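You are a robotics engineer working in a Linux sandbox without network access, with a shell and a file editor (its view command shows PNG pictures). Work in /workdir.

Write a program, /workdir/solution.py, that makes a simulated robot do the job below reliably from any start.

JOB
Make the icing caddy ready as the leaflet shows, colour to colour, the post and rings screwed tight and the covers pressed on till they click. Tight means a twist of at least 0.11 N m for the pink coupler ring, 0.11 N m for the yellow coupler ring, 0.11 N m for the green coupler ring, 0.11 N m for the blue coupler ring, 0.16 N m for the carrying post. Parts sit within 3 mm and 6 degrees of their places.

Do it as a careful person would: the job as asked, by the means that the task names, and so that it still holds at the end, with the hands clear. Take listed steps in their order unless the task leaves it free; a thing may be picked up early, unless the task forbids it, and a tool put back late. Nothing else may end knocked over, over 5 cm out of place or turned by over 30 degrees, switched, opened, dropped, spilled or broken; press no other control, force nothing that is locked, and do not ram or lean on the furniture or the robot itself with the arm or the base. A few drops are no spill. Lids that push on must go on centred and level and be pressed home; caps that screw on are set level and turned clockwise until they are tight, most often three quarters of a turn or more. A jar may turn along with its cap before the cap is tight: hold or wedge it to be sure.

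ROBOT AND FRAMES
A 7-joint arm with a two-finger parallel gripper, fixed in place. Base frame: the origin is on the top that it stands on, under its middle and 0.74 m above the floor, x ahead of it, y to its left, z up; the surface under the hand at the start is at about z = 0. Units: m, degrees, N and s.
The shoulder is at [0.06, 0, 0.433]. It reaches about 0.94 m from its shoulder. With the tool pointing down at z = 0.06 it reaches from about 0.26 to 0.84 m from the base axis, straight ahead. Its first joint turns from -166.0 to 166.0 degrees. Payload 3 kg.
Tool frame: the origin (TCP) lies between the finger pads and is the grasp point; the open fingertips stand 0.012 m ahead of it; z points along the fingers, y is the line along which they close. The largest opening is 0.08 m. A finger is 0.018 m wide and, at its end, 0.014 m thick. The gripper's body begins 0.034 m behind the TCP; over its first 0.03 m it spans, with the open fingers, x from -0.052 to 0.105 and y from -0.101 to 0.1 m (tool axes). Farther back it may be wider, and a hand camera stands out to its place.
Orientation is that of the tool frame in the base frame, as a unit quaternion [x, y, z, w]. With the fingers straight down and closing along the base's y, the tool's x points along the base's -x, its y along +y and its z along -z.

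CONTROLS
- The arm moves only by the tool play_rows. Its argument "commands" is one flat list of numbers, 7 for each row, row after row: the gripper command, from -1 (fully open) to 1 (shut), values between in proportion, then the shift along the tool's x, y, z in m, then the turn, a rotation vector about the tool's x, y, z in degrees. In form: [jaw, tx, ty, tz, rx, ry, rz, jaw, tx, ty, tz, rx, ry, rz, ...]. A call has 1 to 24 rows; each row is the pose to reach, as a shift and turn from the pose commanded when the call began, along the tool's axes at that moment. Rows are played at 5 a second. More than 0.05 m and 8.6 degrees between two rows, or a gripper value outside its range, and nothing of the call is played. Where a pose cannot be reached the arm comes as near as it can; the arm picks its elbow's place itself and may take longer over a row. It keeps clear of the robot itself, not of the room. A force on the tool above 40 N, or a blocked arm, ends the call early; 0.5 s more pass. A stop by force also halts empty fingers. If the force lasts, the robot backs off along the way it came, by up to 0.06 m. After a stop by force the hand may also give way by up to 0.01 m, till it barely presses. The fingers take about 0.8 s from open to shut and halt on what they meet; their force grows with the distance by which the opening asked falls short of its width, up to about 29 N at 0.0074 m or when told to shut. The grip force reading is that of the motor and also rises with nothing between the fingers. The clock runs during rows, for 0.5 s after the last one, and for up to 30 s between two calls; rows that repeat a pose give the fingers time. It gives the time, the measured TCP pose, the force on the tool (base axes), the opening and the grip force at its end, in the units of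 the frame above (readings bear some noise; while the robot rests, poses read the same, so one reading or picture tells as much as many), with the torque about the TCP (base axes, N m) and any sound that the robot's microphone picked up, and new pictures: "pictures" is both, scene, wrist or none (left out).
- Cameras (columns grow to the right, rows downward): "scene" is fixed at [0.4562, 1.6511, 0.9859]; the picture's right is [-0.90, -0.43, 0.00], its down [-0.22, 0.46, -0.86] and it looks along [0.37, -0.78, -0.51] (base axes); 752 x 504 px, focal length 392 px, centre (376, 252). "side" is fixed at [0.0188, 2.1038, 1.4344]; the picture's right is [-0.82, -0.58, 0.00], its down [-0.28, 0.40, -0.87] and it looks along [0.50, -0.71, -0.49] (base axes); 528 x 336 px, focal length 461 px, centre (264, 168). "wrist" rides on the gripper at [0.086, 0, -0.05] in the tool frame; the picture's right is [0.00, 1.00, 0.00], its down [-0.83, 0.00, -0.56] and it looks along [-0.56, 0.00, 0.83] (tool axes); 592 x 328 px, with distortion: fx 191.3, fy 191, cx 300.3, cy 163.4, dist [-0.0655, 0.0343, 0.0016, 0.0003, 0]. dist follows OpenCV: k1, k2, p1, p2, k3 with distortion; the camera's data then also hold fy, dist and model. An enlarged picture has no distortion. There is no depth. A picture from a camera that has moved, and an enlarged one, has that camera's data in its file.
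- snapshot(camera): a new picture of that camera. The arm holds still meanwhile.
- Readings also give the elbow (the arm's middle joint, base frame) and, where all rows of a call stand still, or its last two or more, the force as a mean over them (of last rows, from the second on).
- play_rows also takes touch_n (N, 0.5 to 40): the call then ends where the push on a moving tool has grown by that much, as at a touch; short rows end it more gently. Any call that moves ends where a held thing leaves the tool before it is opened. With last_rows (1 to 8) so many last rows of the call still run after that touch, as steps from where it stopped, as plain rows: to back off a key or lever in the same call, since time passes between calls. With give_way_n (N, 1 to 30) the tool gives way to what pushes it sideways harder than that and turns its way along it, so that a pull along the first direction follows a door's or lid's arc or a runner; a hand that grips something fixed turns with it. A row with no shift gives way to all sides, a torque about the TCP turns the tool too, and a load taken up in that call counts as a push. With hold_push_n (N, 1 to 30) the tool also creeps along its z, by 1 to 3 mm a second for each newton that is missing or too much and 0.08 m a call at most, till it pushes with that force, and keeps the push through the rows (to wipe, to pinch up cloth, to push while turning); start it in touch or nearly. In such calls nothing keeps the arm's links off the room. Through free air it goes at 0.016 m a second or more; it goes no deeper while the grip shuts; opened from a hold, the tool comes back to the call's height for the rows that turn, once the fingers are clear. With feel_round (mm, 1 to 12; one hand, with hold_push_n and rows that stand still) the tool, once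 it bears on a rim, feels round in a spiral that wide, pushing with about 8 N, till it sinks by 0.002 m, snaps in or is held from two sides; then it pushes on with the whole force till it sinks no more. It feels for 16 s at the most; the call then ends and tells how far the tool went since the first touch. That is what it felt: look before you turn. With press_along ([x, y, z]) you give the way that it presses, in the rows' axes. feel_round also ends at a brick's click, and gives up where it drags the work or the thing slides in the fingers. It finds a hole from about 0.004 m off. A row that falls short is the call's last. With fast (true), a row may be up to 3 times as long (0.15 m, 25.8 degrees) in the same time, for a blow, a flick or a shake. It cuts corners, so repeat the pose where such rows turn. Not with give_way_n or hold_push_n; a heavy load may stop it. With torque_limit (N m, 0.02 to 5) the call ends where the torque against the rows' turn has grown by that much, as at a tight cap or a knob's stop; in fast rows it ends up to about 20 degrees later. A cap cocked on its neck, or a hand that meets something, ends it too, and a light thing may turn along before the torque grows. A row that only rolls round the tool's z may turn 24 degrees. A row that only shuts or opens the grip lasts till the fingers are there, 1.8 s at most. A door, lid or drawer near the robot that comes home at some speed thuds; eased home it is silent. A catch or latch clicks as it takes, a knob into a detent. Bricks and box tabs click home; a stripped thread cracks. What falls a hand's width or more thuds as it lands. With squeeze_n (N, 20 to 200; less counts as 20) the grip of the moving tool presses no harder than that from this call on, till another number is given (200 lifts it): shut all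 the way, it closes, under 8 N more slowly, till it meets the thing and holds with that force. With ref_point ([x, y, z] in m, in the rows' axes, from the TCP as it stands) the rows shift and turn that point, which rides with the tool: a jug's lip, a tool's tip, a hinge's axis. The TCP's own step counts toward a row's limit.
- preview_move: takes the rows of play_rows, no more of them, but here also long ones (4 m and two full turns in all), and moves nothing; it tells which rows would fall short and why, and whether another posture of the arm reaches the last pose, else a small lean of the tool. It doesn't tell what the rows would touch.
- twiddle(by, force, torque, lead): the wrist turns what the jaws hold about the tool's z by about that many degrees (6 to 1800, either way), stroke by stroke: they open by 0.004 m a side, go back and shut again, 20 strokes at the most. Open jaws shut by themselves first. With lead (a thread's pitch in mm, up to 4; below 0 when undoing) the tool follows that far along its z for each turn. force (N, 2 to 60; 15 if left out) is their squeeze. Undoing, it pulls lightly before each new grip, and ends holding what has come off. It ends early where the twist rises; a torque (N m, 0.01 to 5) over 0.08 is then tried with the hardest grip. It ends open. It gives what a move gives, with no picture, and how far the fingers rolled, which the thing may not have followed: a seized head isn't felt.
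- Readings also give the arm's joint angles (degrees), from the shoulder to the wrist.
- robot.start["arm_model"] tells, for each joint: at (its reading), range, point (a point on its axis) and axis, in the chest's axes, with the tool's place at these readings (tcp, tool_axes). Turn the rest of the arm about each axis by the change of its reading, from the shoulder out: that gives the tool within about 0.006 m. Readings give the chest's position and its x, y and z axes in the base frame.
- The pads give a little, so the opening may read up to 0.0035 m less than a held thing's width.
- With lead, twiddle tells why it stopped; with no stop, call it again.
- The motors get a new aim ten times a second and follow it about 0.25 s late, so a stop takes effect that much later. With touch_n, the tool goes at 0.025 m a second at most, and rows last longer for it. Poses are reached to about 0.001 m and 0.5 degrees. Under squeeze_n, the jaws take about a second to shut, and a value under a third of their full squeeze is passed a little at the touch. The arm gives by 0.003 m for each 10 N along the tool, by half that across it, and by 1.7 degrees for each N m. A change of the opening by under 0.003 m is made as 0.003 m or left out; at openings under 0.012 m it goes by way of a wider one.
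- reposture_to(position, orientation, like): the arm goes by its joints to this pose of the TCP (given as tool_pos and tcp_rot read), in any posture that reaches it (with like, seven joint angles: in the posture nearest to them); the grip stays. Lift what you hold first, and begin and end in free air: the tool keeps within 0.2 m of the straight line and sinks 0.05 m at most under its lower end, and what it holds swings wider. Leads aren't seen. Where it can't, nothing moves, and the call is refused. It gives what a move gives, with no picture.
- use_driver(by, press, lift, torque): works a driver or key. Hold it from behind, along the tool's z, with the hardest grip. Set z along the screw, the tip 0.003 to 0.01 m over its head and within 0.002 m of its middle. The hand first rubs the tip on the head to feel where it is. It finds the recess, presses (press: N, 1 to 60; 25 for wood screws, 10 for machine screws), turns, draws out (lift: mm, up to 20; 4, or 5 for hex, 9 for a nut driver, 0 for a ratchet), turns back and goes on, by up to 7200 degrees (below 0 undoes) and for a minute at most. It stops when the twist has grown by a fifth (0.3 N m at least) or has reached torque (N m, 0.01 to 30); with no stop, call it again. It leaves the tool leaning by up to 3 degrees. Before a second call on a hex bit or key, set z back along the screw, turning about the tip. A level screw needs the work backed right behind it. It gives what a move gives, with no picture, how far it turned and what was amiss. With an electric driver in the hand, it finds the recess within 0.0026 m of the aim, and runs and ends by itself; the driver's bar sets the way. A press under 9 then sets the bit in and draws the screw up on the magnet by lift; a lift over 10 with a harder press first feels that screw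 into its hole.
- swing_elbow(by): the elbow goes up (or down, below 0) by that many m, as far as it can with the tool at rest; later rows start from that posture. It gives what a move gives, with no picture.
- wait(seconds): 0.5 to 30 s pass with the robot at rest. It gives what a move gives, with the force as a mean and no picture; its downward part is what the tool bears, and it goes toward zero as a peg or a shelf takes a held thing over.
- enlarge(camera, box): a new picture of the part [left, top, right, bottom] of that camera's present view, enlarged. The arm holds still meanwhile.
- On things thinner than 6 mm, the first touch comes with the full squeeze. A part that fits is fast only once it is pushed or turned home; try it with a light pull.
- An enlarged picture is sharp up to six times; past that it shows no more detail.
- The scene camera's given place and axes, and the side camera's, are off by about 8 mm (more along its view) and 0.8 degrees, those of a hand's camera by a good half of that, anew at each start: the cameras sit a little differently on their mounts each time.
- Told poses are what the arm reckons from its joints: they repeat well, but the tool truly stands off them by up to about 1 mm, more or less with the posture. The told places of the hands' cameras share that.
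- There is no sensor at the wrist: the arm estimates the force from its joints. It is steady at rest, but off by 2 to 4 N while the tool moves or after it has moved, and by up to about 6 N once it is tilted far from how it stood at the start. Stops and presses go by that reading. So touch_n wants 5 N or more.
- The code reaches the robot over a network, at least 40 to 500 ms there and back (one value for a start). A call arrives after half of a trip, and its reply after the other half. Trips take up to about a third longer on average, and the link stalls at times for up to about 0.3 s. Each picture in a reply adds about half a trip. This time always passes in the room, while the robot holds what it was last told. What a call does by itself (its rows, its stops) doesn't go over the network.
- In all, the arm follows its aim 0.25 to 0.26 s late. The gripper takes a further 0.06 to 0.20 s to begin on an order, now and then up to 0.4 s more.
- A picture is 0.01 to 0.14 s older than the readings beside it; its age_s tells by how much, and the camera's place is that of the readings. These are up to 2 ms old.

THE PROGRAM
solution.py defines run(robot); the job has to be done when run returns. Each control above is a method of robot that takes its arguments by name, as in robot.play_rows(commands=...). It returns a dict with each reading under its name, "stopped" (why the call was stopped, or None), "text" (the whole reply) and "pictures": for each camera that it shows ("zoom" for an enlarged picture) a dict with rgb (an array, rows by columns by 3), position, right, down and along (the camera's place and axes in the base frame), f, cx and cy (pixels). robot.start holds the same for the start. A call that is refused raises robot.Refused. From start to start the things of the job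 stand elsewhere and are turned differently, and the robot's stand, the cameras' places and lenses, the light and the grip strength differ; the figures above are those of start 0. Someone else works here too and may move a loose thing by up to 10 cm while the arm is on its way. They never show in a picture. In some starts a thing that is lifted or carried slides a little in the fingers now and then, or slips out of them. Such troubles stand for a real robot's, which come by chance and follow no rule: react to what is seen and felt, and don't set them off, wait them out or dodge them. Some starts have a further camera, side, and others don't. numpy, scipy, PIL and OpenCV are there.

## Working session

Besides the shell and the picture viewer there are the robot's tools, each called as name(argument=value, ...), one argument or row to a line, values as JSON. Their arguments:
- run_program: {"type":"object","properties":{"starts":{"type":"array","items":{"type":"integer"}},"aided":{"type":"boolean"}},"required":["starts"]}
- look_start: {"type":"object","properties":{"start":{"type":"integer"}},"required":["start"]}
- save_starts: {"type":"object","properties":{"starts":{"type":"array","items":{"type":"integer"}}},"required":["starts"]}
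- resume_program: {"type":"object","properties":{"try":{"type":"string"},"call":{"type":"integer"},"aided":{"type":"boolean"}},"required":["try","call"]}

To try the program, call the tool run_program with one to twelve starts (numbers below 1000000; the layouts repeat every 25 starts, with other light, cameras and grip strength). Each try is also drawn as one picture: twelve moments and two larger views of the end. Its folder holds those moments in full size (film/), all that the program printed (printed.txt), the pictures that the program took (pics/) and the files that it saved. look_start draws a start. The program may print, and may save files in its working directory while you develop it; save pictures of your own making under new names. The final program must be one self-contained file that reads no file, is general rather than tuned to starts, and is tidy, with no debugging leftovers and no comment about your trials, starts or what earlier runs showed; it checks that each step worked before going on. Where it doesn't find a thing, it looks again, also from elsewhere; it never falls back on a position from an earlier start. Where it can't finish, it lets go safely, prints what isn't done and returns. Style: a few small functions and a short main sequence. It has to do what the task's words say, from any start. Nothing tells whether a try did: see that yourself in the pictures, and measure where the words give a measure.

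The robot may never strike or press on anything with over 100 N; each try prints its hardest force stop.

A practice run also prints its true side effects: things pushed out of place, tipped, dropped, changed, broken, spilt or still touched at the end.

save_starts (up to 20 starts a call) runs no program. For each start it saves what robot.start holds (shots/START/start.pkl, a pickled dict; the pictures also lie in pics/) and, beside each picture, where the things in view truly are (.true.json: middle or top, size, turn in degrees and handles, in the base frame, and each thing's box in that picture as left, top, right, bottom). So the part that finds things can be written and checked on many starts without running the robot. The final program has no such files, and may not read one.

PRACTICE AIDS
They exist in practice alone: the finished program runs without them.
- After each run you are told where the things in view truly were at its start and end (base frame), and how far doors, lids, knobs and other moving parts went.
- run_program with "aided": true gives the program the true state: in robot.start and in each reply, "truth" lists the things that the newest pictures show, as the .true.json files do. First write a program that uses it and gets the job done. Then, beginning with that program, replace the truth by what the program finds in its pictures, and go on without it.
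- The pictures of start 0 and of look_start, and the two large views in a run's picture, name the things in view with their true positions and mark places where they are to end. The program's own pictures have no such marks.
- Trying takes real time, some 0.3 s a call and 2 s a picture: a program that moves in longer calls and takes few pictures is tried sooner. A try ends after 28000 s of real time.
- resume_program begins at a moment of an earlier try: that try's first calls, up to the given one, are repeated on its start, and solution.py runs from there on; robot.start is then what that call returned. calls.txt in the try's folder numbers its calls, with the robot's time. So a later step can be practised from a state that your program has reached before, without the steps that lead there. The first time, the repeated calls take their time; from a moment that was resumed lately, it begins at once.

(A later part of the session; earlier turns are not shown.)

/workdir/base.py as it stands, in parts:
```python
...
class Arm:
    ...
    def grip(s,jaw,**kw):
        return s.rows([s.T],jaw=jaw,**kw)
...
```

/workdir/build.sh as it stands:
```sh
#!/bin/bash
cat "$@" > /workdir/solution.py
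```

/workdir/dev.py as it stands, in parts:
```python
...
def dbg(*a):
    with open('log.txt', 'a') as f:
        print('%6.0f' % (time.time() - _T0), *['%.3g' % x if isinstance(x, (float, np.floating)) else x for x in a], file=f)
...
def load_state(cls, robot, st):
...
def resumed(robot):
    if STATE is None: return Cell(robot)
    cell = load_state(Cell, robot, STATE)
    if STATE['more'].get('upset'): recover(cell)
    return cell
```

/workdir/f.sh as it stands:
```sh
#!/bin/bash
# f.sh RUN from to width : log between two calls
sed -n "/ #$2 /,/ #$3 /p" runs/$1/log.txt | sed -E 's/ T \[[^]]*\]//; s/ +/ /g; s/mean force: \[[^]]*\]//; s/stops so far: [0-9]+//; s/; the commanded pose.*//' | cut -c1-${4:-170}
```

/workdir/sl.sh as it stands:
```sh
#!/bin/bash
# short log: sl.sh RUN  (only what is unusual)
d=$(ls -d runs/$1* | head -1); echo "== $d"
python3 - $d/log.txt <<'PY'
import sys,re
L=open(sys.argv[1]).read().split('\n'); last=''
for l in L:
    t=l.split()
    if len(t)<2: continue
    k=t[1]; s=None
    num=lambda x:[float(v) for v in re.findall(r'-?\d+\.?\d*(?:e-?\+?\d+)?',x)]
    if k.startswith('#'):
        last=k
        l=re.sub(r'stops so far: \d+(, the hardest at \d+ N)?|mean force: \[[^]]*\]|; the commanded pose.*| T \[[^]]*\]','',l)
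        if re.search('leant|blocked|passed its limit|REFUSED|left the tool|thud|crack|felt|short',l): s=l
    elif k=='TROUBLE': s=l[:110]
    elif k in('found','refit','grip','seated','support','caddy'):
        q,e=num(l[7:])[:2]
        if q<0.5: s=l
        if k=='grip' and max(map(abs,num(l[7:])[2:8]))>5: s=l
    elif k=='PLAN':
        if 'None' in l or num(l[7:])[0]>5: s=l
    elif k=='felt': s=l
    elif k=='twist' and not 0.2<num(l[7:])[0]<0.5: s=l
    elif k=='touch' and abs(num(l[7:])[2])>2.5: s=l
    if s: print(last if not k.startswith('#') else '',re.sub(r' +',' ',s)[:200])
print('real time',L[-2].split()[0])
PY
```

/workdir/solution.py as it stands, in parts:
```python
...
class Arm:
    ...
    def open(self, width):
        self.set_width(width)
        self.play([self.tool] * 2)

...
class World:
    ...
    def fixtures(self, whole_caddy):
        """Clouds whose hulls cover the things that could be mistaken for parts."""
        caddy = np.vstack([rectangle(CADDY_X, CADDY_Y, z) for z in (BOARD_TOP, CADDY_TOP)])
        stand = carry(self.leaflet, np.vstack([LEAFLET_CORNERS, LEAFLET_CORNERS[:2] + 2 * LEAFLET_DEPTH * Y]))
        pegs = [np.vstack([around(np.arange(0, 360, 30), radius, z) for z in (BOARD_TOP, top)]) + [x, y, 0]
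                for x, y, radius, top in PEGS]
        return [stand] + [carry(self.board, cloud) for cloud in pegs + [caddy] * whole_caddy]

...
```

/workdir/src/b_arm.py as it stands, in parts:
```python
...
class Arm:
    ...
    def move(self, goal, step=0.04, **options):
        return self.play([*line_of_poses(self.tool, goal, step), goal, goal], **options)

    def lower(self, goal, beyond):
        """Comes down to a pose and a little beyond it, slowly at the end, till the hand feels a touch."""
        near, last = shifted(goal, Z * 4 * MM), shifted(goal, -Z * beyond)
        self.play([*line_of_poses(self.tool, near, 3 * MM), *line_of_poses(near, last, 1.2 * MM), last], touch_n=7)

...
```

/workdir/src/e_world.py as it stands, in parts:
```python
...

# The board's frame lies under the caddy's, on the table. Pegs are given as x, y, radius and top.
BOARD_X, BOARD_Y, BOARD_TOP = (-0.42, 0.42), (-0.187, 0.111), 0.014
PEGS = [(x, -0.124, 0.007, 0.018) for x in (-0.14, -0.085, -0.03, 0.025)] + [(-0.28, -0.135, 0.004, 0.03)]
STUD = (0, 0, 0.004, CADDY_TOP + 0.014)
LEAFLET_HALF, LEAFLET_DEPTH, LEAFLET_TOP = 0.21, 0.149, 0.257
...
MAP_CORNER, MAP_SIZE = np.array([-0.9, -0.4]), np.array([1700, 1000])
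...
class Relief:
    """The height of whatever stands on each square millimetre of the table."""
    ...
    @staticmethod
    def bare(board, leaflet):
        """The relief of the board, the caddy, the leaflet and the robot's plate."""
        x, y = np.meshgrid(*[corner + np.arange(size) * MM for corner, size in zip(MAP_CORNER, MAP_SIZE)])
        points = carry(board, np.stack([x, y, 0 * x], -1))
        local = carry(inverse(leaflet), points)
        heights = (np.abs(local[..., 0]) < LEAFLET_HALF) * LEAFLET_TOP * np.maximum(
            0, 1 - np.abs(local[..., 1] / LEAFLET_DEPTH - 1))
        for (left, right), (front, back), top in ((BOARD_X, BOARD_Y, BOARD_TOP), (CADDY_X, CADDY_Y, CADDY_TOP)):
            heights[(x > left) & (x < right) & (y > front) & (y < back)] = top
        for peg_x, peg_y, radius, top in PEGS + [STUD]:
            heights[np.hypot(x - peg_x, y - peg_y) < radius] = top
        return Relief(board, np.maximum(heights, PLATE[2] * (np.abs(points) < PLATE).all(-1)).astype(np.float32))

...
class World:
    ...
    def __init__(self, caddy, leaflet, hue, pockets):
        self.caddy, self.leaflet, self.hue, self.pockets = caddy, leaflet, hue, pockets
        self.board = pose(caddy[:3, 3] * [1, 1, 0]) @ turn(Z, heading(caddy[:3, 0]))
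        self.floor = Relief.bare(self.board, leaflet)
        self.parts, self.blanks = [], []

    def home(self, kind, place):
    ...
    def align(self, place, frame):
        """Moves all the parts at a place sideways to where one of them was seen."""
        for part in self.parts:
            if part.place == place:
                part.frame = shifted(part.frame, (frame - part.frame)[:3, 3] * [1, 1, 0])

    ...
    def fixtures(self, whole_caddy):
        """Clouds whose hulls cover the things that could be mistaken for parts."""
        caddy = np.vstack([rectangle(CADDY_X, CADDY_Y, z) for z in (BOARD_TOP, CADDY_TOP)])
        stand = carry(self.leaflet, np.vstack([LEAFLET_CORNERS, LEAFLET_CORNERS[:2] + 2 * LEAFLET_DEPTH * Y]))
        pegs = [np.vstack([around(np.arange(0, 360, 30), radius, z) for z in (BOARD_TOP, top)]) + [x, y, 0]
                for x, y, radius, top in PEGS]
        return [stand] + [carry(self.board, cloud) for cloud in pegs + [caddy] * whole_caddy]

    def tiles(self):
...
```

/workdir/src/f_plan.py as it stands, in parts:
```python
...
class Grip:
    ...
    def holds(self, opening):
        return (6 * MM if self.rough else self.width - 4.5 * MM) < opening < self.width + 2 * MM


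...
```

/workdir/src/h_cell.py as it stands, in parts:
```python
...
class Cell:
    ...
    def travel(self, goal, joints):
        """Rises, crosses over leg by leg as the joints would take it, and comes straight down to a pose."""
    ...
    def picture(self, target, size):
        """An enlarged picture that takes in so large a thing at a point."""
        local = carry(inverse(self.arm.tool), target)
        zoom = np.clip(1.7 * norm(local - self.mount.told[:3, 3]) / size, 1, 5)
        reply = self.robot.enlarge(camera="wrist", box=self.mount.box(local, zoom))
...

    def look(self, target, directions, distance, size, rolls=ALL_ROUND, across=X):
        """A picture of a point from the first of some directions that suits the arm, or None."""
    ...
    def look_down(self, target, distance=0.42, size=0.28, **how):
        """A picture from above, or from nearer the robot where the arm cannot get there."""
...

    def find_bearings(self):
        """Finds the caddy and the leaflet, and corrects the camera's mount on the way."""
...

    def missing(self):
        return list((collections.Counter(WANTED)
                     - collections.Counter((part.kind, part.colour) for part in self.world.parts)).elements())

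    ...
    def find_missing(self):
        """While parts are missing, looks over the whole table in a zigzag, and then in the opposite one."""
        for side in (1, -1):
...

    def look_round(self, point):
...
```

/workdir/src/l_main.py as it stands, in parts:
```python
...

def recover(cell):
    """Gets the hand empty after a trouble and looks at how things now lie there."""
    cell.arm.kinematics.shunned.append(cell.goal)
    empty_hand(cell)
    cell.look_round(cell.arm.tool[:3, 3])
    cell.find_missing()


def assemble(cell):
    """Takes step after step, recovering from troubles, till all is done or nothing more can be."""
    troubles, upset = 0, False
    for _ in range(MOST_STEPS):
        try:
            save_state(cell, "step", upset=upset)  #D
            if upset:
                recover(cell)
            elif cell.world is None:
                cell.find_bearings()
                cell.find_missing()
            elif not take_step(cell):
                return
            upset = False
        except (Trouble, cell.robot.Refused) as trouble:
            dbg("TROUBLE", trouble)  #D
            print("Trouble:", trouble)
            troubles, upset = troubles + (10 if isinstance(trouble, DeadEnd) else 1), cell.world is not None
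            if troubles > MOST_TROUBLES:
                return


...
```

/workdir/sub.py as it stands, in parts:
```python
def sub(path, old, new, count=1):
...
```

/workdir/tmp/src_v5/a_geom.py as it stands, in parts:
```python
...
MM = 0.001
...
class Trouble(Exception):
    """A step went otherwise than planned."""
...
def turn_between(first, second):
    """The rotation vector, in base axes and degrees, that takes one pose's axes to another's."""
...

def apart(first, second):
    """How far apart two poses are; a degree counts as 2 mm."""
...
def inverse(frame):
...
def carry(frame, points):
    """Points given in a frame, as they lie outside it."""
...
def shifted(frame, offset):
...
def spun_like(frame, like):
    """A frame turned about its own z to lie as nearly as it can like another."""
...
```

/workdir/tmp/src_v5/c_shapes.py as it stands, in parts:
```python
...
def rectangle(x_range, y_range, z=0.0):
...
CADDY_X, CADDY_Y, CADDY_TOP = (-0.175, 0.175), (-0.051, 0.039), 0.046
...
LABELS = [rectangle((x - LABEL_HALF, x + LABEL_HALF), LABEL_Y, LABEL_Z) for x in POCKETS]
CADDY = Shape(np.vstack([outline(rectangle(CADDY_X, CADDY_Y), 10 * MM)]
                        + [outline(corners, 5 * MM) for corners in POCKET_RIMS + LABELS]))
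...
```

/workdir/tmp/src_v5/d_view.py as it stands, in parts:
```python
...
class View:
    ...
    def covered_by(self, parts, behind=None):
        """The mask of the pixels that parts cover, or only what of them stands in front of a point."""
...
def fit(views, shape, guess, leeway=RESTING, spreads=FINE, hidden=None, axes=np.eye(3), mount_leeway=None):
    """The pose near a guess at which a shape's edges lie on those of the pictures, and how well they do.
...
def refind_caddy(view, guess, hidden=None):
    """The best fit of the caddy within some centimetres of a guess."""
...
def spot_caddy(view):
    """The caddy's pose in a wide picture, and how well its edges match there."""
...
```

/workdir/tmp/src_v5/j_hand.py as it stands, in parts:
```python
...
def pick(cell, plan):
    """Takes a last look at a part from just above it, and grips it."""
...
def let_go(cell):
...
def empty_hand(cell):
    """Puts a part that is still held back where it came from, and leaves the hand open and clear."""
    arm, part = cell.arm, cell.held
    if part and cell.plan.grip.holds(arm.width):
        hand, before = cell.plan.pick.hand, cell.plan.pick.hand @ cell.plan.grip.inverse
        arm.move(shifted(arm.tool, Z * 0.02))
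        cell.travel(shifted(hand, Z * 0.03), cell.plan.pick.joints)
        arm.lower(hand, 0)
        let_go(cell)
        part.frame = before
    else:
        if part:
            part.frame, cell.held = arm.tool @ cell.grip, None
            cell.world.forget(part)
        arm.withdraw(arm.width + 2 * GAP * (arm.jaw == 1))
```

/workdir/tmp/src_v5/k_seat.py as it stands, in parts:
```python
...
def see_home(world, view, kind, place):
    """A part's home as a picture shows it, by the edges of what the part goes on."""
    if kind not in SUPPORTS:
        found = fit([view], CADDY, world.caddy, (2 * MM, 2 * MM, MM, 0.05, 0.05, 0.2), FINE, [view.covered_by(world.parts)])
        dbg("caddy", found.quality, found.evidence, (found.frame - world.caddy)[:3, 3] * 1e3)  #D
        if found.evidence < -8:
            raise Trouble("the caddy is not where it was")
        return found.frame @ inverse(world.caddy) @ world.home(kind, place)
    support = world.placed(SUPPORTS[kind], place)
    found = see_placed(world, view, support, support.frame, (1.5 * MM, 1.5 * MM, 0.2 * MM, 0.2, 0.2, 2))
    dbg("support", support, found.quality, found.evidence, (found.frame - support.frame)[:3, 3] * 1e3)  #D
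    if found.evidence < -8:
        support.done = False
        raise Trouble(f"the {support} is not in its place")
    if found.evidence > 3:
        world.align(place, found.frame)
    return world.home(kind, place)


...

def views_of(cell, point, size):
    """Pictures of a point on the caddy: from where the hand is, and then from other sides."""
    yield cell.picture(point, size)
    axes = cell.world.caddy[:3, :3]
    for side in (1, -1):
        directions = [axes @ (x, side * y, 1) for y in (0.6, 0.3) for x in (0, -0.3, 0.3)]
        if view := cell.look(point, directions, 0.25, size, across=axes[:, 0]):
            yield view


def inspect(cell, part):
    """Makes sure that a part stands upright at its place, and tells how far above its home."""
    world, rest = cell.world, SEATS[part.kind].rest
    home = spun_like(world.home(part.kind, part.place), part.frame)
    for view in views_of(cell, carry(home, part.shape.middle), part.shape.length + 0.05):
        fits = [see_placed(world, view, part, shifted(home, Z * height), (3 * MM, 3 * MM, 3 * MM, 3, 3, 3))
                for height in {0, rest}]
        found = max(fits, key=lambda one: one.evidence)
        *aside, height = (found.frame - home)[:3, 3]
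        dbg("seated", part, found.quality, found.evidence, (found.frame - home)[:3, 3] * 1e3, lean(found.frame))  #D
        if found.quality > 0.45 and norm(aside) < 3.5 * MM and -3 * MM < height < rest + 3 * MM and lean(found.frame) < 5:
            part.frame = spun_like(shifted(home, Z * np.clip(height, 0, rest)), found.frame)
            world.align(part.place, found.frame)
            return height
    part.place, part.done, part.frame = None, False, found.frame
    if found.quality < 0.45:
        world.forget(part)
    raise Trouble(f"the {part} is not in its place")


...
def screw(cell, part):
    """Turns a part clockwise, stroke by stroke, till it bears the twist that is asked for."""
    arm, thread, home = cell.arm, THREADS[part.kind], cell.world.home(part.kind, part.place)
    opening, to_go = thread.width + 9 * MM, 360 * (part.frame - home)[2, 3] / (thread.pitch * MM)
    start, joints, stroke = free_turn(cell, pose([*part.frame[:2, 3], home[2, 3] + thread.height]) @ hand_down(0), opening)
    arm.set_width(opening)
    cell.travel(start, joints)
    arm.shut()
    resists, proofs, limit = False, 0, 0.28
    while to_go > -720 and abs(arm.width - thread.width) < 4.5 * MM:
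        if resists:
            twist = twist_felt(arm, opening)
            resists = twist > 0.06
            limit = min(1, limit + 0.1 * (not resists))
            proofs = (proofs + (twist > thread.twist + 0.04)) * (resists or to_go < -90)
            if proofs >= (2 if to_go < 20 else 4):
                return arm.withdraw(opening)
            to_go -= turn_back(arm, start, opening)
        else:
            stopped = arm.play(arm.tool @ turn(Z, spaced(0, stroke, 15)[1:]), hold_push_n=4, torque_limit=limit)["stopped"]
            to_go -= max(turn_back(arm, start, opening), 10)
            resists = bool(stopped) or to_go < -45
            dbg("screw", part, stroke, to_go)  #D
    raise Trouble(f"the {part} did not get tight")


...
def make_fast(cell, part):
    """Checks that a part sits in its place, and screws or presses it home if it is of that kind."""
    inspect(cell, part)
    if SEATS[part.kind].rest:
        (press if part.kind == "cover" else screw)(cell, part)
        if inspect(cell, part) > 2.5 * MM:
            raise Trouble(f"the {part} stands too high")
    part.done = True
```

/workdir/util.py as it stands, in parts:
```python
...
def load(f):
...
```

```bash
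cd /workdir; grep -n "LABELS\|^CADDY\|POCKET" src/c_shapes.py; cat > tmp/ed.py <<'E'
import sys; sys.path.insert(0,'.')
from sub import sub
sub('e_world','''    def bare(board, leaflet):
        """The relief of the board, the caddy, the leaflet and the robot's plate."""
        x, y = np.meshgrid(*[corner + np.arange(size) * MM for corner, size in zip(MAP_CORNER, MAP_SIZE)])
        points = carry(board, np.stack([x, y, 0 * x], -1))
        local = carry(inverse(leaflet), points)
        heights = (np.abs(local[..., 0]) < LEAFLET_HALF) * LEAFLET_TOP * np.maximum(
            0, 1 - np.abs(local[..., 1] / LEAFLET_DEPTH - 1))
        for (left, right), (front, back), top in ((BOARD_X, BOARD_Y, BOARD_TOP), (CADDY_X, CADDY_Y, CADDY_TOP)):
            heights[(x > left) & (x < right) & (y > front) & (y < back)] = top
        for peg_x, peg_y, radius, top in PEGS + [STUD]:
            heights[np.hypot(x - peg_x, y - peg_y) < radius] = top
''','''    def bare(board, caddy, leaflet):
        """The relief of the board, the caddy, the leaflet and the robot's plate."""
        x, y = np.meshgrid(*[corner + np.arange(size) * MM for corner, size in zip(MAP_CORNER, MAP_SIZE)])
        points = carry(board, np.stack([x, y, 0 * x], -1))
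        x, y, _ = np.moveaxis(carry(inverse(leaflet), points), -1, 0)
        heights = (np.abs(x) < LEAFLET_HALF) * LEAFLET_TOP * np.maximum(0, 1 - np.abs(y / LEAFLET_DEPTH - 1))
        for frame, (left, right), (front, back), top, pegs in ((board, BOARD_X, BOARD_Y, BOARD_TOP, PEGS),
                                                               (caddy, CADDY_X, CADDY_Y, CADDY_TOP, [STUD])):
            x, y, _ = np.moveaxis(carry(inverse(frame), points), -1, 0)
            heights[(x > left) & (x < right) & (y > front) & (y < back)] = top
            for peg_x, peg_y, radius, peg_top in pegs:
                heights[np.hypot(x - peg_x, y - peg_y) < radius] = peg_top
''')
sub('e_world','''        self.floor = Relief.bare(self.board, leaflet)
        self.parts, self.blanks = [], []
''','''        self.floor = Relief.bare(self.board, caddy, leaflet)
        self.parts, self.blanks = [], []

    def move_caddy(self, caddy):
        """Takes note of a new pose of the caddy and of all that is on it."""
        for part in self.parts:
            if part.place:
                part.frame = caddy @ inverse(self.caddy) @ part.frame
        self.caddy, self.floor = caddy, Relief.bare(self.board, caddy, self.leaflet)
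''')
sub('e_world','''        caddy = np.vstack([rectangle(CADDY_X, CADDY_Y, z) for z in (BOARD_TOP, CADDY_TOP)])
''','''        caddy = [np.vstack([rectangle(CADDY_X, CADDY_Y, z) for z in (BOARD_TOP - CADDY_TOP, 0)])]
''')
sub('e_world','''        return [stand] + [carry(self.board, cloud) for cloud in pegs + [caddy] * whole_caddy]
''','''        return ([stand] + [carry(self.board, cloud) for cloud in pegs]
                + [carry(self.caddy, cloud) for cloud in (caddy if whole_caddy else LABELS)])
''')
sub('e_world',"# The board's frame lies under the caddy's, on the table.","# The board's frame lies on the table, under the caddy's at the outset.")
sub('h_cell','''    def missing(self):''','''    def check_caddy(self):
        """Looks whether the caddy has been pushed along the board, and takes note if so."""
        world = self.world
        if view := self.look_down(world.caddy[:3, 3], 0.4, 0.3, rolls=(90, 270), across=world.caddy[:3, 0]):
            hidden = view.covered_by(world.parts)
            found = refind_caddy(view, world.caddy, hidden)
            guess = (found if found.quality > 0.6 else spot_caddy(view)).frame
            found = fit([view], CADDY, shifted(guess, Z * (world.caddy - guess)[2, 3]), hidden=[hidden])
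            dbg("checked caddy", found.quality, found.evidence, (found.frame - world.caddy)[:3, 3] * 1e3, turn_between(world.caddy, found.frame))  #D
            if found.quality > 0.5 and apart(found.frame, world.caddy) > 1.2 * MM:
                world.move_caddy(found.frame)

    def missing(self):''')
sub('k_seat','''def views_of(cell, point, size):
    """Pictures of a point on the caddy: from where the hand is, and then from other sides."""
    yield cell.picture(point, size)
    axes = cell.world.caddy[:3, :3]
    for side in (1, -1):
        directions = [axes @ (x, side * y, 1) for y in (0.6, 0.3) for x in (0, -0.3, 0.3)]
        if view := cell.look(point, directions, 0.25, size, across=axes[:, 0]):
            yield view
''','''def views_of(cell, part):
    """Pictures of a placed part: from where the hand is and then, once the caddy is checked, from other sides."""
    yield cell.picture(part.middle, part.shape.length + 0.05)
    cell.check_caddy()
    axes = cell.world.caddy[:3, :3]
    for side in (1, -1):
        directions = [axes @ (x, side * y, 1) for y in (0.6, 0.3) for x in (0, -0.3, 0.3)]
        if view := cell.look(part.middle, directions, 0.25, part.shape.length + 0.05, across=axes[:, 0]):
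            yield view
''')
sub('k_seat','''    home = spun_like(world.home(part.kind, part.place), part.frame)
    for view in views_of(cell, carry(home, part.shape.middle), part.shape.length + 0.05):
''','''    for view in views_of(cell, part):
        home = spun_like(world.home(part.kind, part.place), part.frame)
''')
sub('k_seat','''            world.align(part.place, found.frame)
            return height
''','''            if part.kind != "post":
                world.align(part.place, found.frame)
            return height
''')
sub('k_seat','''            raise Trouble(f"the {part} stands too high")
    part.done = True
''','''            raise Trouble(f"the {part} stands too high")
    part.done = True
    if part.kind == "post":
        cell.check_caddy()
''')
sub('k_seat','''            raise Trouble("the caddy is not where it was")
''','''            raise Trouble("the caddy is not where it was")
''')
sub('k_seat','while to_go > -720 and','while to_go > -360 * 4 / thread.pitch and')
sub('j_hand','''    """Puts a part that is still held back where it came from, and leaves the hand open and clear."""
    arm, part = cell.arm, cell.held
    if part and cell.plan.grip.holds(arm.width):
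        hand, before = cell.plan.pick.hand, cell.plan.pick.hand @ cell.plan.grip.inverse
        arm.move(shifted(arm.tool, Z * 0.02))
        cell.travel(shifted(hand, Z * 0.03), cell.plan.pick.joints)
        arm.lower(hand, 0)
        let_go(cell)
        part.frame = before
''','''    """Puts a part that is still held back, or else straight down, and leaves the hand open and clear."""
    arm, part, plan = cell.arm, cell.held, cell.plan
    if part and plan.grip.holds(arm.width):
        with contextlib.suppress(Trouble):
            arm.move(shifted(arm.tool, Z * 0.02))
            cell.travel(shifted(plan.pick.hand, Z * 0.03), plan.pick.joints)
    if part and plan.grip.holds(arm.width):
        arm.lower(shifted(arm.tool, Z * (plan.pick.hand - arm.tool)[2, 3]), 0)
        let_go(cell)
        part.frame = plan.pick.hand @ plan.grip.inverse
''')
sub('l_main','''def recover(cell):
    """Gets the hand empty after a trouble and looks at how things now lie there."""
    cell.arm.kinematics.shunned.append(cell.goal)
    empty_hand(cell)
    cell.look_round(cell.arm.tool[:3, 3])
    cell.find_missing()
''','''def recover(cell, trouble):
    """Gets the hand empty after a trouble and looks at how things now lie."""
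    cell.arm.kinematics.shunned.append(cell.goal)
    empty_hand(cell)
    scene = cell.arm.tool[:3, 3]
    cell.check_caddy()
    if not isinstance(trouble, DeadEnd):
        cell.look_round(scene)
    cell.find_missing()
''')
sub('l_main','''    troubles, upset = 0, False''','''    troubles, upset = 0, None''')
sub('l_main','''upset=upset)''','''upset=bool(upset))''')
sub('l_main','''            if upset:
                recover(cell)
            elif cell.world is None:
                cell.find_bearings()
                cell.find_missing()
''','''            if cell.world is None:
                cell.find_bearings()
                cell.find_missing()
            elif upset:
                recover(cell, upset)
''')
sub('l_main','''            upset = False
''','''            upset = None
''')
sub('l_main',''', cell.world is not None
''',''', trouble
''')
E
python3 tmp/ed.py; sed -i "s/recover(cell)$/recover(cell, None)/" dev.py; sed -n 60,68p src/a_geom.py; sed -n 18,35p src/a_geom.py
```

```text
149:CADDY_X, CADDY_Y, CADDY_TOP = (-0.175, 0.175), (-0.051, 0.039), 0.046
150:POCKETS, POCKET_HALF = (-0.138, -0.058, 0.058, 0.138), 0.0228
152:POCKET_RIMS = [rectangle((x - POCKET_HALF, x + POCKET_HALF), (-POCKET_HALF, POCKET_HALF)) for x in POCKETS]
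153:LABELS = [rectangle((x - LABEL_HALF, x + LABEL_HALF), LABEL_Y, LABEL_Z) for x in POCKETS]
154:CADDY = Shape(np.vstack([outline(rectangle(CADDY_X, CADDY_Y), 10 * MM)]
155:                        + [outline(corners, 5 * MM) for corners in POCKET_RIMS + LABELS]))
    change = second[..., :3, :3] @ np.swapaxes(first[..., :3, :3], -1, -2)
    return Rotation.from_matrix(change).as_rotvec(degrees=True)


def apart(first, second):
    """How far apart two poses are; a degree counts as 2 mm."""
    return norm((second - first)[..., :3, 3]) + 2 * MM * norm(turn_between(first, second))


X, Y, Z = np.eye(3)
COLOURS = ("pink", "yellow", "green", "blue")


class Trouble(Exception):
    """A step went otherwise than planned."""


class DeadEnd(Trouble):
    """No way to go on was found."""


class OutOfReach(Trouble):
    """The arm could not get to a pose, though nothing stopped it."""


# ---------------------------------------------------------------- geometry
```

```bash
cd /workdir; sed -i 's/-360 \* 4 \/ thread.pitch/-360 * 5 \/ thread.pitch/' src/k_seat.py; for r in 026_start8 026_start10 026_start11 025_start6 025_start12; do echo "== $r"; grep -h "screw \|twist \|seated .*ring\|seated post" runs/$r/log.txt | grep -v "#" | awk '{ if ($2=="screw") printf "[%s] ", $NF; else if ($2=="twist") printf "%s ", $3; else {n++; if (n%2==0) printf "\n"; else printf "%s: ", $3} }'; echo; done; ./f.sh 026_start8 383 390 220 | grep -v pic | sed -E 's/\{.*\}//'; grep -A1 " #385 " runs/026_start8/log.txt | cut -c1-200
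```

```text
== 026_start8
post: [1.17e+03] [900] [630] [360] [90.3] [12.8] 0.46 0.4 
yellow: [628] [538] [448] [358] [268] [178] [88.1] [-1.39] 0.37 0.3 
pink: [450] [180] [-3.81] 0.09 0.14 0.09 0.14 0.17 0.11 0.25 
blue: [450] [180] [-4] 0.29 0.2 
green: [637] [555] [472] [390] [307] [225] [142] [59.4] [-5.66] 0.77 0.63 

== 026_start10
post: [1.17e+03] [900] [630] [361] [318] -0.03 [23.2] [-8.7] 0.43 0.44 
pink: [449] [179] [-3.91] 0.31 0.52 
green: [630] [540] [450] [360] [270] [180] [89.6] [0.325] [-9.67] 0.68 0.73 
yellow: [660] [600] [540] [480] [420] [360] [300] [240] [180] [120] [59.9] [0.264] [-9.74] 0.1 0.15 0.29 0.07 0.34 
blue: [450] [180] [-17.1] 0.47 0.44 
post: 
== 026_start11
post: [1.17e+03] [900] [630] [360] [89.8] [7.05] 0.52 0.54 
green: [594] [511] [428] [346] [263] [181] [98.6] [15.8] [-50.7] 0.57 0.57 
blue: [407] [137] [-48.1] 0.31 0.43 
yellow: [597] [514] [432] [350] [267] [185] [102] [19.5] [-48.4] 0.43 0.45 
pink: [366] [96.5] [-86.4] 0.67 0.69 
post: 
== 025_start6
post: [1.17e+03] [900] [630] [360] [90.3] [12.3] 0.31 0.24 
green: [637] [555] [472] [390] [307] [225] [143] [60] [7.78] 0.45 0.47 
blue: [423] [154] [46.3] 0 [-53.2] 0.52 0.51 
pink: [567] -0.02 [272] [1.81] [-36.5] 0.36 0.28 
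yellow: [628] [554] [478] [403] [328] [254] [178] [104] [28.7] [-19.4] 0.29 0.42 
post: 
== 025_start12
post: [1.17e+03] [961] 0.06 0.01 [642] [372] [102] [9.54] 0.37 0.3 
pink: [449] [180] [-4.39] 0.45 0.59 
blue: [450] [204] 0 [-2.74] 0.23 0.16 
yellow: [637] [555] [472] [390] [307] [225] [142] [59.7] [-3.86] 0.54 0.52 
green: [608] [533] [458] [383] [308] [233] [158] [83.2] [8.26] [-42] 0.24 0.21 
post: 
 1654 #383 play 6r j1.00 [-0. -0. 0.] [-0. -0. 82.5]  -> t940.0 [463.4 241. 123.2] F [-0.2, 0.3, 0.0] w33.3 q [ 17 26 10 140 -18 15 -71] stopped in row 6: the torque grew by the am
 1659 #384 play 8r j1.00 [-0.3 -0.3 -1.4] [ 0.2 0. -65.1] -> t943.1 [464. 241.6 124.9] F [-2.9, 1.9, -1.1] w33.6 q [ 2 28 23 139 -36 18 -123] 
 1659 screw green ring 82.5 -5.66
 1666 #385 play 6r j1.00 [0. 0. 0.] [ 0. -0. 25.] -> t945.0 [464.7 240.7 124.2] F [1.2, -2.7, 0.4] w33.3 q [ 7 27 19 139 -31 17 -103] 
 1671 #386 play 2r j-0.10 [ 0. -0. 0.] [-0. 0. 0.] -> t946.7 [464.6 240.6 124.1] F [-2.1, 0.0, 0.1] w44.4 q [ 7 27 19 139 -31 17 -104] 
 1671 twist 0.77
 1677 #387 play 7r j1.00 [-1.3 -0.4 -0.5] [ -0.1 -0.1 -23.2] -> t949.9 [462.7 242.7 125.7] F [0.2, 1.6, -0.2] w34.3 q [ 2 28 23 139 -36 18 -121] 
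 1683 #388 play 6r j1.00 [ 0. 0. -0.] [-0. -0. 25.] -> t951.8 [462.6 242.4 125.4] F [0.3, -3.4, 3.3] w33.9 q [ 7 27 19 139 -30 17 -101] 
 1685 #389 play 2r j-0.10 [0. 0. 0.] [ 0. -0. 0.] -> t953.1 [462.6 242.4 125.4] F [0.8, 0.3, 1.9] w43.7 q [ 7 27 19 139 -30 17 -100] 
 1685 twist 0.63
 1687 #390 play 7r j-0.10 [ -0.1 0.2 -50. ] [-0. -0. 0.] -> t955.2 [462.5 242.2 175.1] F [-2.2, -0.9, 1.1] w43.7 q [ 1 19 27 142 -22 23 -106] 
  1666 #385 play 6r j1.00 [0. 0. 0.] [ 0. -0. 25.]  -> t945.0 [464.7 240.7 124.2] F [1.2, -2.7, 0.4] T [-0.1, -0.22, 0.92] w33.3 q [   7   27   19  139  -31   17 -103] 
  1671 #386 play 2r j-0.10 [ 0. -0.  0.] [-0.  0.  0.]  -> t946.7 [464.6 240.6 124.1] F [-2.1, 0.0, 0.1] T [-0.04, -0.11, 0.15] w44.4 q [   7   27   19  139  -31   17 -104] mean force: [-1.86, 0.16, 0
```

```bash
cd /workdir; ./build.sh src/[a-z]_*.py dev.py; python3 t4.py tmp/st10.pkl | tail -1; python3 - <<'E'
import pickle
from solution import *
cell=load_state(Cell,None,pickle.load(open('tmp/st10.pkl','rb'))); W=cell.world
print(len(W.fixtures(True)),len(W.fixtures(False)),W.fixtures(True)[-1][[0,-1]]); W.move_caddy(shifted(W.caddy,X*0.01)); print(W.floor.top(W.caddy[:3,3]))
E
python3 -m pyflakes solution.py 2>/dev/null | head
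```

```text
  all placed in 18 moves
7 10 [[0.52 0.32 0.02]
 [0.46 0.26 0.05]]
0.06
```

run_program(
  starts=[2,13,14,15],
)

```text
start 2: the program ran to its end; ended at 1399 s after 573 calls; force stops 0; side effects: none; picture: runs/027_start2/film.png
truly, at the start (base frame, m): pink icing bottle middle [0.569, 0.065, 0.065], turned 45.0 degrees; star piping tip middle [0.861, 0.168, 0.032], turned 144.0 degrees; yellow icing bottle middle [0.779, 0.184, 0.065], turned -152.0 degrees; star piping tip middle [0.741, 0.25, 0.032], turned -61.0 degrees; green icing bottle middle [0.787, -0.039, 0.065], turned 58.0 degrees; star piping tip middle [0.876, 0.053, 0.032], turned -179.0 degrees; blue icing bottle middle [0.689, -0.063, 0.065], turned -23.0 degrees; star piping tip middle [0.683, 0.237, 0.032], turned 46.0 degrees; pink coupler ring middle [0.516, 0.147, 0.023], turned 71.0 degrees; pink tip cover middle [0.739, 0.351, 0.014], turned 31.0 degrees; yellow coupler ring middle [0.284, 0.524, 0.023], turned 36.0 degrees; yellow tip cover middle [0.242, 0.439, 0.028], turned -145.0 degrees; green coupler ring middle [0.523, 0.438, 0.023], turned -72.0 degrees; green tip cover middle [0.513, 0.582, 0.014], turned 44.0 degrees; blue coupler ring middle [0.417, 0.619, 0.023], turned 152.0 degrees; blue tip cover middle [0.316, 0.561, 0.028], turned -140.0 degrees
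truly, at the end (base frame, m): pink icing bottle middle [0.636, 0.14, 0.075], turned 135.0 degrees; yellow icing bottle middle [0.579, 0.198, 0.075], turned 44.0 degrees; green icing bottle middle [0.497, 0.28, 0.075], turned 43.0 degrees; blue icing bottle middle [0.441, 0.337, 0.075], turned 43.0 degrees; pink coupler ring middle [0.636, 0.14, 0.113], turned -38.0 degrees; pink tip cover middle [0.636, 0.14, 0.139], turned -87.0 degrees; yellow coupler ring middle [0.579, 0.198, 0.113], turned 148.0 degrees; yellow tip cover middle [0.579, 0.198, 0.139], turned -94.0 degrees; green coupler ring middle [0.497, 0.28, 0.113], turned -126.0 degrees; green tip cover middle [0.497, 0.28, 0.139], turned -57.0 degrees; blue coupler ring middle [0.441, 0.337, 0.113], turned -72.0 degrees; blue tip cover middle [0.441, 0.337, 0.139], turned 15.0 degrees; carrying post middle [0.538, 0.239, 0.11], turned 8.0 degrees; icing caddy middle [0.542, 0.243, 0.038], turned 135.0 degrees; icing caddy leaflet middle [0.294, 0.119, 0.133], turned 135.0 degrees; icing work board middle [0.566, 0.262, 0.013], turned 135.0 degrees
Trouble: the arm was stopped on its way (stopped in row 7: the held thing left the tool; the commanded pose is now the measured one)
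The caddy is ready.

start 13: the program ran to its end; ended at 1296 s after 526 calls; force stops 1, the hardest at 40 N; side effects: none; picture: runs/027_start13/film.png
truly, at the start (base frame, m): pink icing bottle middle [0.586, 0.085, 0.065], turned 138.0 degrees; star piping tip middle [0.618, 0.349, 0.032], turned -114.0 degrees; yellow icing bottle middle [0.832, 0.03, 0.065], turned -35.0 degrees; star piping tip middle [0.785, 0.17, 0.032], turned -17.0 degrees; green icing bottle middle [0.779, -0.118, 0.065], turned 72.0 degrees; star piping tip middle [0.546, 0.433, 0.032], turned 112.0 degrees; blue icing bottle middle [0.739, -0.011, 0.065], turned -4.0 degrees; star piping tip middle [0.826, 0.127, 0.032], turned -134.0 degrees; pink coupler ring middle [0.445, 0.204, 0.023], turned -156.0 degrees; pink tip cover middle [0.441, 0.583, 0.028], turned 162.0 degrees; yellow coupler ring middle [0.285, 0.399, 0.023], turned -175.0 degrees; yellow tip cover middle [0.47, 0.483, 0.028], turned -126.0 degrees; green coupler ring middle [0.368, 0.441, 0.023], turned 33.0 degrees; green tip cover middle [0.39, 0.521, 0.028], turned -174.0 degrees; blue coupler ring middle [0.376, 0.266, 0.023], turned -147.0 degrees; blue tip cover middle [0.517, 0.132, 0.028], turned -159.0 degrees
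truly, at the end (base frame, m): pink icing bottle middle [0.673, 0.101, 0.075], turned -135.0 degrees; yellow icing bottle middle [0.616, 0.159, 0.075], turned 45.0 degrees; green icing bottle middle [0.535, 0.242, 0.075], turned -135.0 degrees; blue icing bottle middle [0.479, 0.298, 0.075], turned 135.0 degrees; pink coupler ring middle [0.673, 0.101, 0.113], turned 160.0 degrees; pink tip cover middle [0.673, 0.101, 0.139], turned -138.0 degrees; yellow coupler ring middle [0.616, 0.159, 0.113], turned -176.0 degrees; yellow tip cover middle [0.616, 0.159, 0.139], turned -45.0 degrees; green coupler ring middle [0.535, 0.242, 0.113], turned -13.0 degrees; green tip cover middle [0.535, 0.242, 0.139], turned 86.0 degrees; blue coupler ring middle [0.479, 0.298, 0.113], turned -131.0 degrees; blue tip cover middle [0.479, 0.298, 0.139], turned 63.0 degrees; carrying post middle [0.576, 0.2, 0.11], turned 17.0 degrees; icing caddy middle [0.58, 0.204, 0.038], turned 135.0 degrees; icing caddy leaflet middle [0.372, 0.017, 0.133], turned 136.0 degrees; icing work board middle [0.601, 0.226, 0.013], turned 135.0 degrees
Trouble: the tip is no longer where it was
The caddy is ready.

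start 14: the program ran to its end; ended at 2748 s after 1173 calls; force stops 0; side effects: none; picture: runs/027_start14/film.png
truly, at the start (base frame, m): pink icing bottle middle [0.615, 0.059, 0.065], turned -160.0 degrees; yellow icing bottle middle [0.853, 0.093, 0.065], turned -156.0 degrees; star piping tip middle [0.761, 0.055, 0.032], turned 96.0 degrees; green icing bottle middle [0.736, 0.228, 0.065], turned -105.0 degrees; star piping tip middle [0.43, 0.481, 0.032], turned -2.0 degrees; blue icing bottle middle [0.622, -0.069, 0.065], turned 106.0 degrees; star piping tip middle [0.487, 0.353, 0.032], turned -9.0 degrees; pink coupler ring middle [0.272, 0.322, 0.023], turned -139.0 degrees; pink tip cover middle [0.088, 0.367, 0.015], turned 46.0 degrees; yellow coupler ring middle [0.255, 0.579, 0.023], turned -160.0 degrees; yellow tip cover middle [0.197, 0.493, 0.028], turned -163.0 degrees; green coupler ring middle [0.231, 0.399, 0.023], turned -170.0 degrees; green tip cover middle [0.397, 0.205, 0.028], turned 30.0 degrees; blue coupler ring middle [0.359, 0.522, 0.023], turned -79.0 degrees; blue tip cover middle [0.515, 0.402, 0.028], turned 143.0 degrees; carrying post middle [0.737, -0.2, 0.015], turned 124.0 degrees
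truly, at the end (base frame, m): pink icing bottle middle [0.568, 0.137, 0.075], turned -48.0 degrees; yellow icing bottle middle [0.512, 0.193, 0.075], turned -45.0 degrees; green icing bottle middle [0.43, 0.276, 0.075], turned -137.0 degrees; blue icing bottle middle [0.374, 0.333, 0.075], turned -135.0 degrees; star piping tip middle [0.568, 0.137, 0.134], turned 122.0 degrees; pink coupler ring middle [0.568, 0.137, 0.113], turned 144.0 degrees; pink tip cover middle [0.088, 0.367, 0.015], turned 46.0 degrees; yellow coupler ring middle [0.512, 0.193, 0.113], turned -18.0 degrees; yellow tip cover middle [0.512, 0.193, 0.139], turned -40.0 degrees; green coupler ring middle [0.43, 0.276, 0.113], turned -100.0 degrees; green tip cover middle [0.43, 0.276, 0.139], turned 49.0 degrees; blue tip cover middle [0.374, 0.333, 0.139], turned 18.0 degrees; carrying post middle [0.471, 0.235, 0.11], turned 62.0 degrees
Trouble: the yellow ring did not get tight
Trouble: the yellow ring did not get tight
Trouble: the yellow ring did not get tight
Trouble: the yellow ring did not get tight
Trouble: the yellow ring did not get tight
Trouble: the pink cover is no longer where it was
Trouble: no cover was found that the hand can take
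Trouble: no cover was found that the hand can take
Trouble: no cover was found that the hand can take
Not done: cover (pink)

start 15: the program ran to its end; ended at 1405 s after 554 calls; force stops 0; side effects: none; picture: runs/027_start15/film.png
truly, at the start (base frame, m): pink icing bottle middle [0.814, 0.136, 0.065], turned 48.0 degrees; star piping tip middle [0.723, 0.223, 0.032], turned -140.0 degrees; yellow icing bottle middle [0.861, 0.039, 0.065], turned 131.0 degrees; star piping tip middle [0.371, 0.44, 0.032], turned 159.0 degrees; green icing bottle middle [0.565, -0.078, 0.022], turned 123.0 degrees; star piping tip middle [0.852, 0.173, 0.032], turned -154.0 degrees; blue icing bottle middle [0.751, 0.047, 0.065], turned -68.0 degrees; star piping tip middle [0.599, 0.429, 0.032], turned 106.0 degrees; pink coupler ring middle [0.524, 0.418, 0.023], turned -6.0 degrees; pink tip cover middle [0.354, 0.269, 0.028], turned -108.0 degrees; yellow coupler ring middle [0.282, 0.47, 0.023], turned 108.0 degrees; yellow tip cover middle [0.284, 0.619, 0.028], turned 180.0 degrees; green coupler ring middle [0.479, 0.156, 0.023], turned -144.0 degrees; green tip cover middle [0.496, 0.478, 0.028], turned -89.0 degrees; blue coupler ring middle [0.477, 0.546, 0.023], turned 113.0 degrees; blue tip cover middle [0.196, 0.521, 0.028], turned -174.0 degrees
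truly, at the end (base frame, m): pink icing bottle middle [0.604, 0.172, 0.075], turned 135.0 degrees; yellow icing bottle middle [0.547, 0.229, 0.075], turned -45.0 degrees; star piping tip middle [0.547, 0.229, 0.134], turned 47.0 degrees; green icing bottle middle [0.466, 0.311, 0.075], turned 135.0 degrees; blue icing bottle middle [0.409, 0.368, 0.075], turned 45.0 degrees; pink coupler ring middle [0.604, 0.172, 0.113], turned 123.0 degrees; pink tip cover middle [0.604, 0.172, 0.139], turned -48.0 degrees; yellow coupler ring middle [0.547, 0.229, 0.113], turned -128.0 degrees; yellow tip cover middle [0.547, 0.229, 0.139], turned 12.0 degrees; green coupler ring middle [0.466, 0.311, 0.113], turned 159.0 degrees; green tip cover middle [0.466, 0.311, 0.139], turned 86.0 degrees; blue coupler ring middle [0.409, 0.368, 0.113], turned -116.0 degrees; blue tip cover middle [0.409, 0.368, 0.139], turned 78.0 degrees; carrying post middle [0.506, 0.27, 0.11], turned 68.0 degrees; icing caddy middle [0.51, 0.274, 0.038], turned 135.0 degrees; icing caddy leaflet middle [0.318, 0.096, 0.133], turned 133.0 degrees
Trouble: the fingers did not get the green ring
The caddy is ready.
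```

```bash
cd /workdir; ./sl.sh 027_start14 | grep -v twist | head -50; ./sl.sh 027_start13 | head -20
```

```text
== runs/027_start14
#40  140 found pink cover 0.451 6.36 [0.11 0.38 0.06] 90 0
#61  216 PLAN green cover None 2.31 -97.5 0.028 0.04 [0.4 0.2 0.03] 90
#63  236 PLAN green cover None 2.32 82.5 0.028 0.04 [0.4 0.2 0.03] 90
#459  2028 TROUBLE the yellow ring did not get tight
#535  2427 TROUBLE the yellow ring did not get tight
#617  2826 TROUBLE the yellow ring did not get tight
#698  3203 TROUBLE the yellow ring did not get tight
#787  3614 TROUBLE the yellow ring did not get tight
#881  3962 refit pink cover 0 0 [0. 0. 0.] [0. 0. 0.]
#887  3979 refit pink cover 0 -41.2 [9.42 2.78 0. ] [0. 0. 8.69]
#887  3979 TROUBLE the pink cover is no longer where it was
#918  4037 found pink cover 0.408 1.46 [0.09 0.37 0.02] 0.000253 0
#918  4037 found pink cover 0.313 -10 [0.1 0.38 0.06] 90 0
#939  4076 found pink cover 0.402 0.433 [0.08 0.37 0.01] 90 0
#965  4151 PLAN pink cover None 7.06 -142 0.028 0.04 [0.08 0.37 0.01] 90
#969  4161 refit pink cover 0.433 2.74 [ 6.91 -5.32 0. ] [113.31 139.86 0. ]
#984  4208 touch [ 0.71 -0.11 3.66] [-0.4, -0.6, 5.6]
#994  4232 TROUBLE no cover was found that the hand can take
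#1019  4277 found pink cover 0.395 -1.01 [0.09 0.37 0.02] 0.000659 1
#1019  4277 found pink cover 0.313 -10.1 [0.1 0.38 0.06] 90 0
#1040  4317 found pink cover 0.349 -10.1 [0.09 0.37 0.02] 0.000527 1
#1061  4356 found pink cover 0.495 7.81 [0.11 0.39 0.06] 90 0
#1061  4356 found pink cover 0.361 -7.33 [0.09 0.37 0.02] 0.00127 1
#1082  4396 found pink cover 0.368 -5.64 [0.08 0.37 0.01] 90 1
#1082  4396 TROUBLE no cover was found that the hand can take
#1105  4440 found pink cover 0.395 -0.82 [0.09 0.37 0.02] 0.000596 1
#1105  4440 found pink cover 0.328 -9.59 [0.1 0.38 0.06] 84.8 0
#1128  4485 found pink cover 0.389 -1.95 [0.08 0.37 0.01] 90 1
#1128  4485 found pink cover 0 -36.4 [0.08 0.37 0.1 ] 99.9 0
#1150  4525 found pink cover 0.372 -5.17 [0.09 0.37 0.02] 0.000348 1
#1150  4525 found pink cover 0.348 -9.68 [0.1 0.38 0.05] 95.8 0
#1172  4565 found pink cover 0.397 -0.478 [0.08 0.37 0.01] 90 1
#1172  4565 TROUBLE no cover was found that the hand can take
real time 4568
== runs/027_start13
#41  163 PLAN blue cover None 2.41 -90 0.028 0.04 [0.52 0.13 0.03] 90
#45  193 PLAN blue cover None 2.63 -97.5 0.028 0.04 [0.52 0.13 0.03] 90
#124  500 touch [ 0.54 0.34 -3.75] [0.2, 1.9, 1.2]
  558 #147 play 2r j1.00 [0. 0. 0.] [0. 0. 0.] -> t392.4 [ 779.8 -117.6 104.9] F [-1.6, 1.7, 0.1] w24.4 q [-12 62 2 68 3 55 36] | | stopped in row 2: the force on the tool passed its limit at 40 N (the
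#210  729 refit tip 0.0261 -40.8 [ 8.86 6.53 -0. ] [-0. 0. 0.36]
#210  729 TROUBLE the tip is no longer where it was
#220  750 found tip 0.138 -12.8 [0.68 0.16 0.05] 107 0
#262  934 twist 0.71
#265  945 twist 0.67
#336  1277 twist 0.61
#339  1290 twist 0.54
#378  1512 twist 0.63
#381  1529 twist 0.6
#385  1542 PLAN yellow cover None 2.28 82.5 0.028 0.04 [0.47 0.48 0.03] 90
#420  1656 PLAN green cover green 5.33 52.5 0.028 0.04 [0.39 0.52 0.03] 90
#422  1666 PLAN green cover None 2.28 -97.5 0.028 0.04 [0.38 0.52 0.03] 90
#457  1775 PLAN pink cover None 2.28 82.5 0.028 0.04 [0.44 0.58 0.03] 90
#460  1788 PLAN pink cover None 2.28 82.5 0.028 0.04 [0.44 0.58 0.03] 89.2
real time 1989
```

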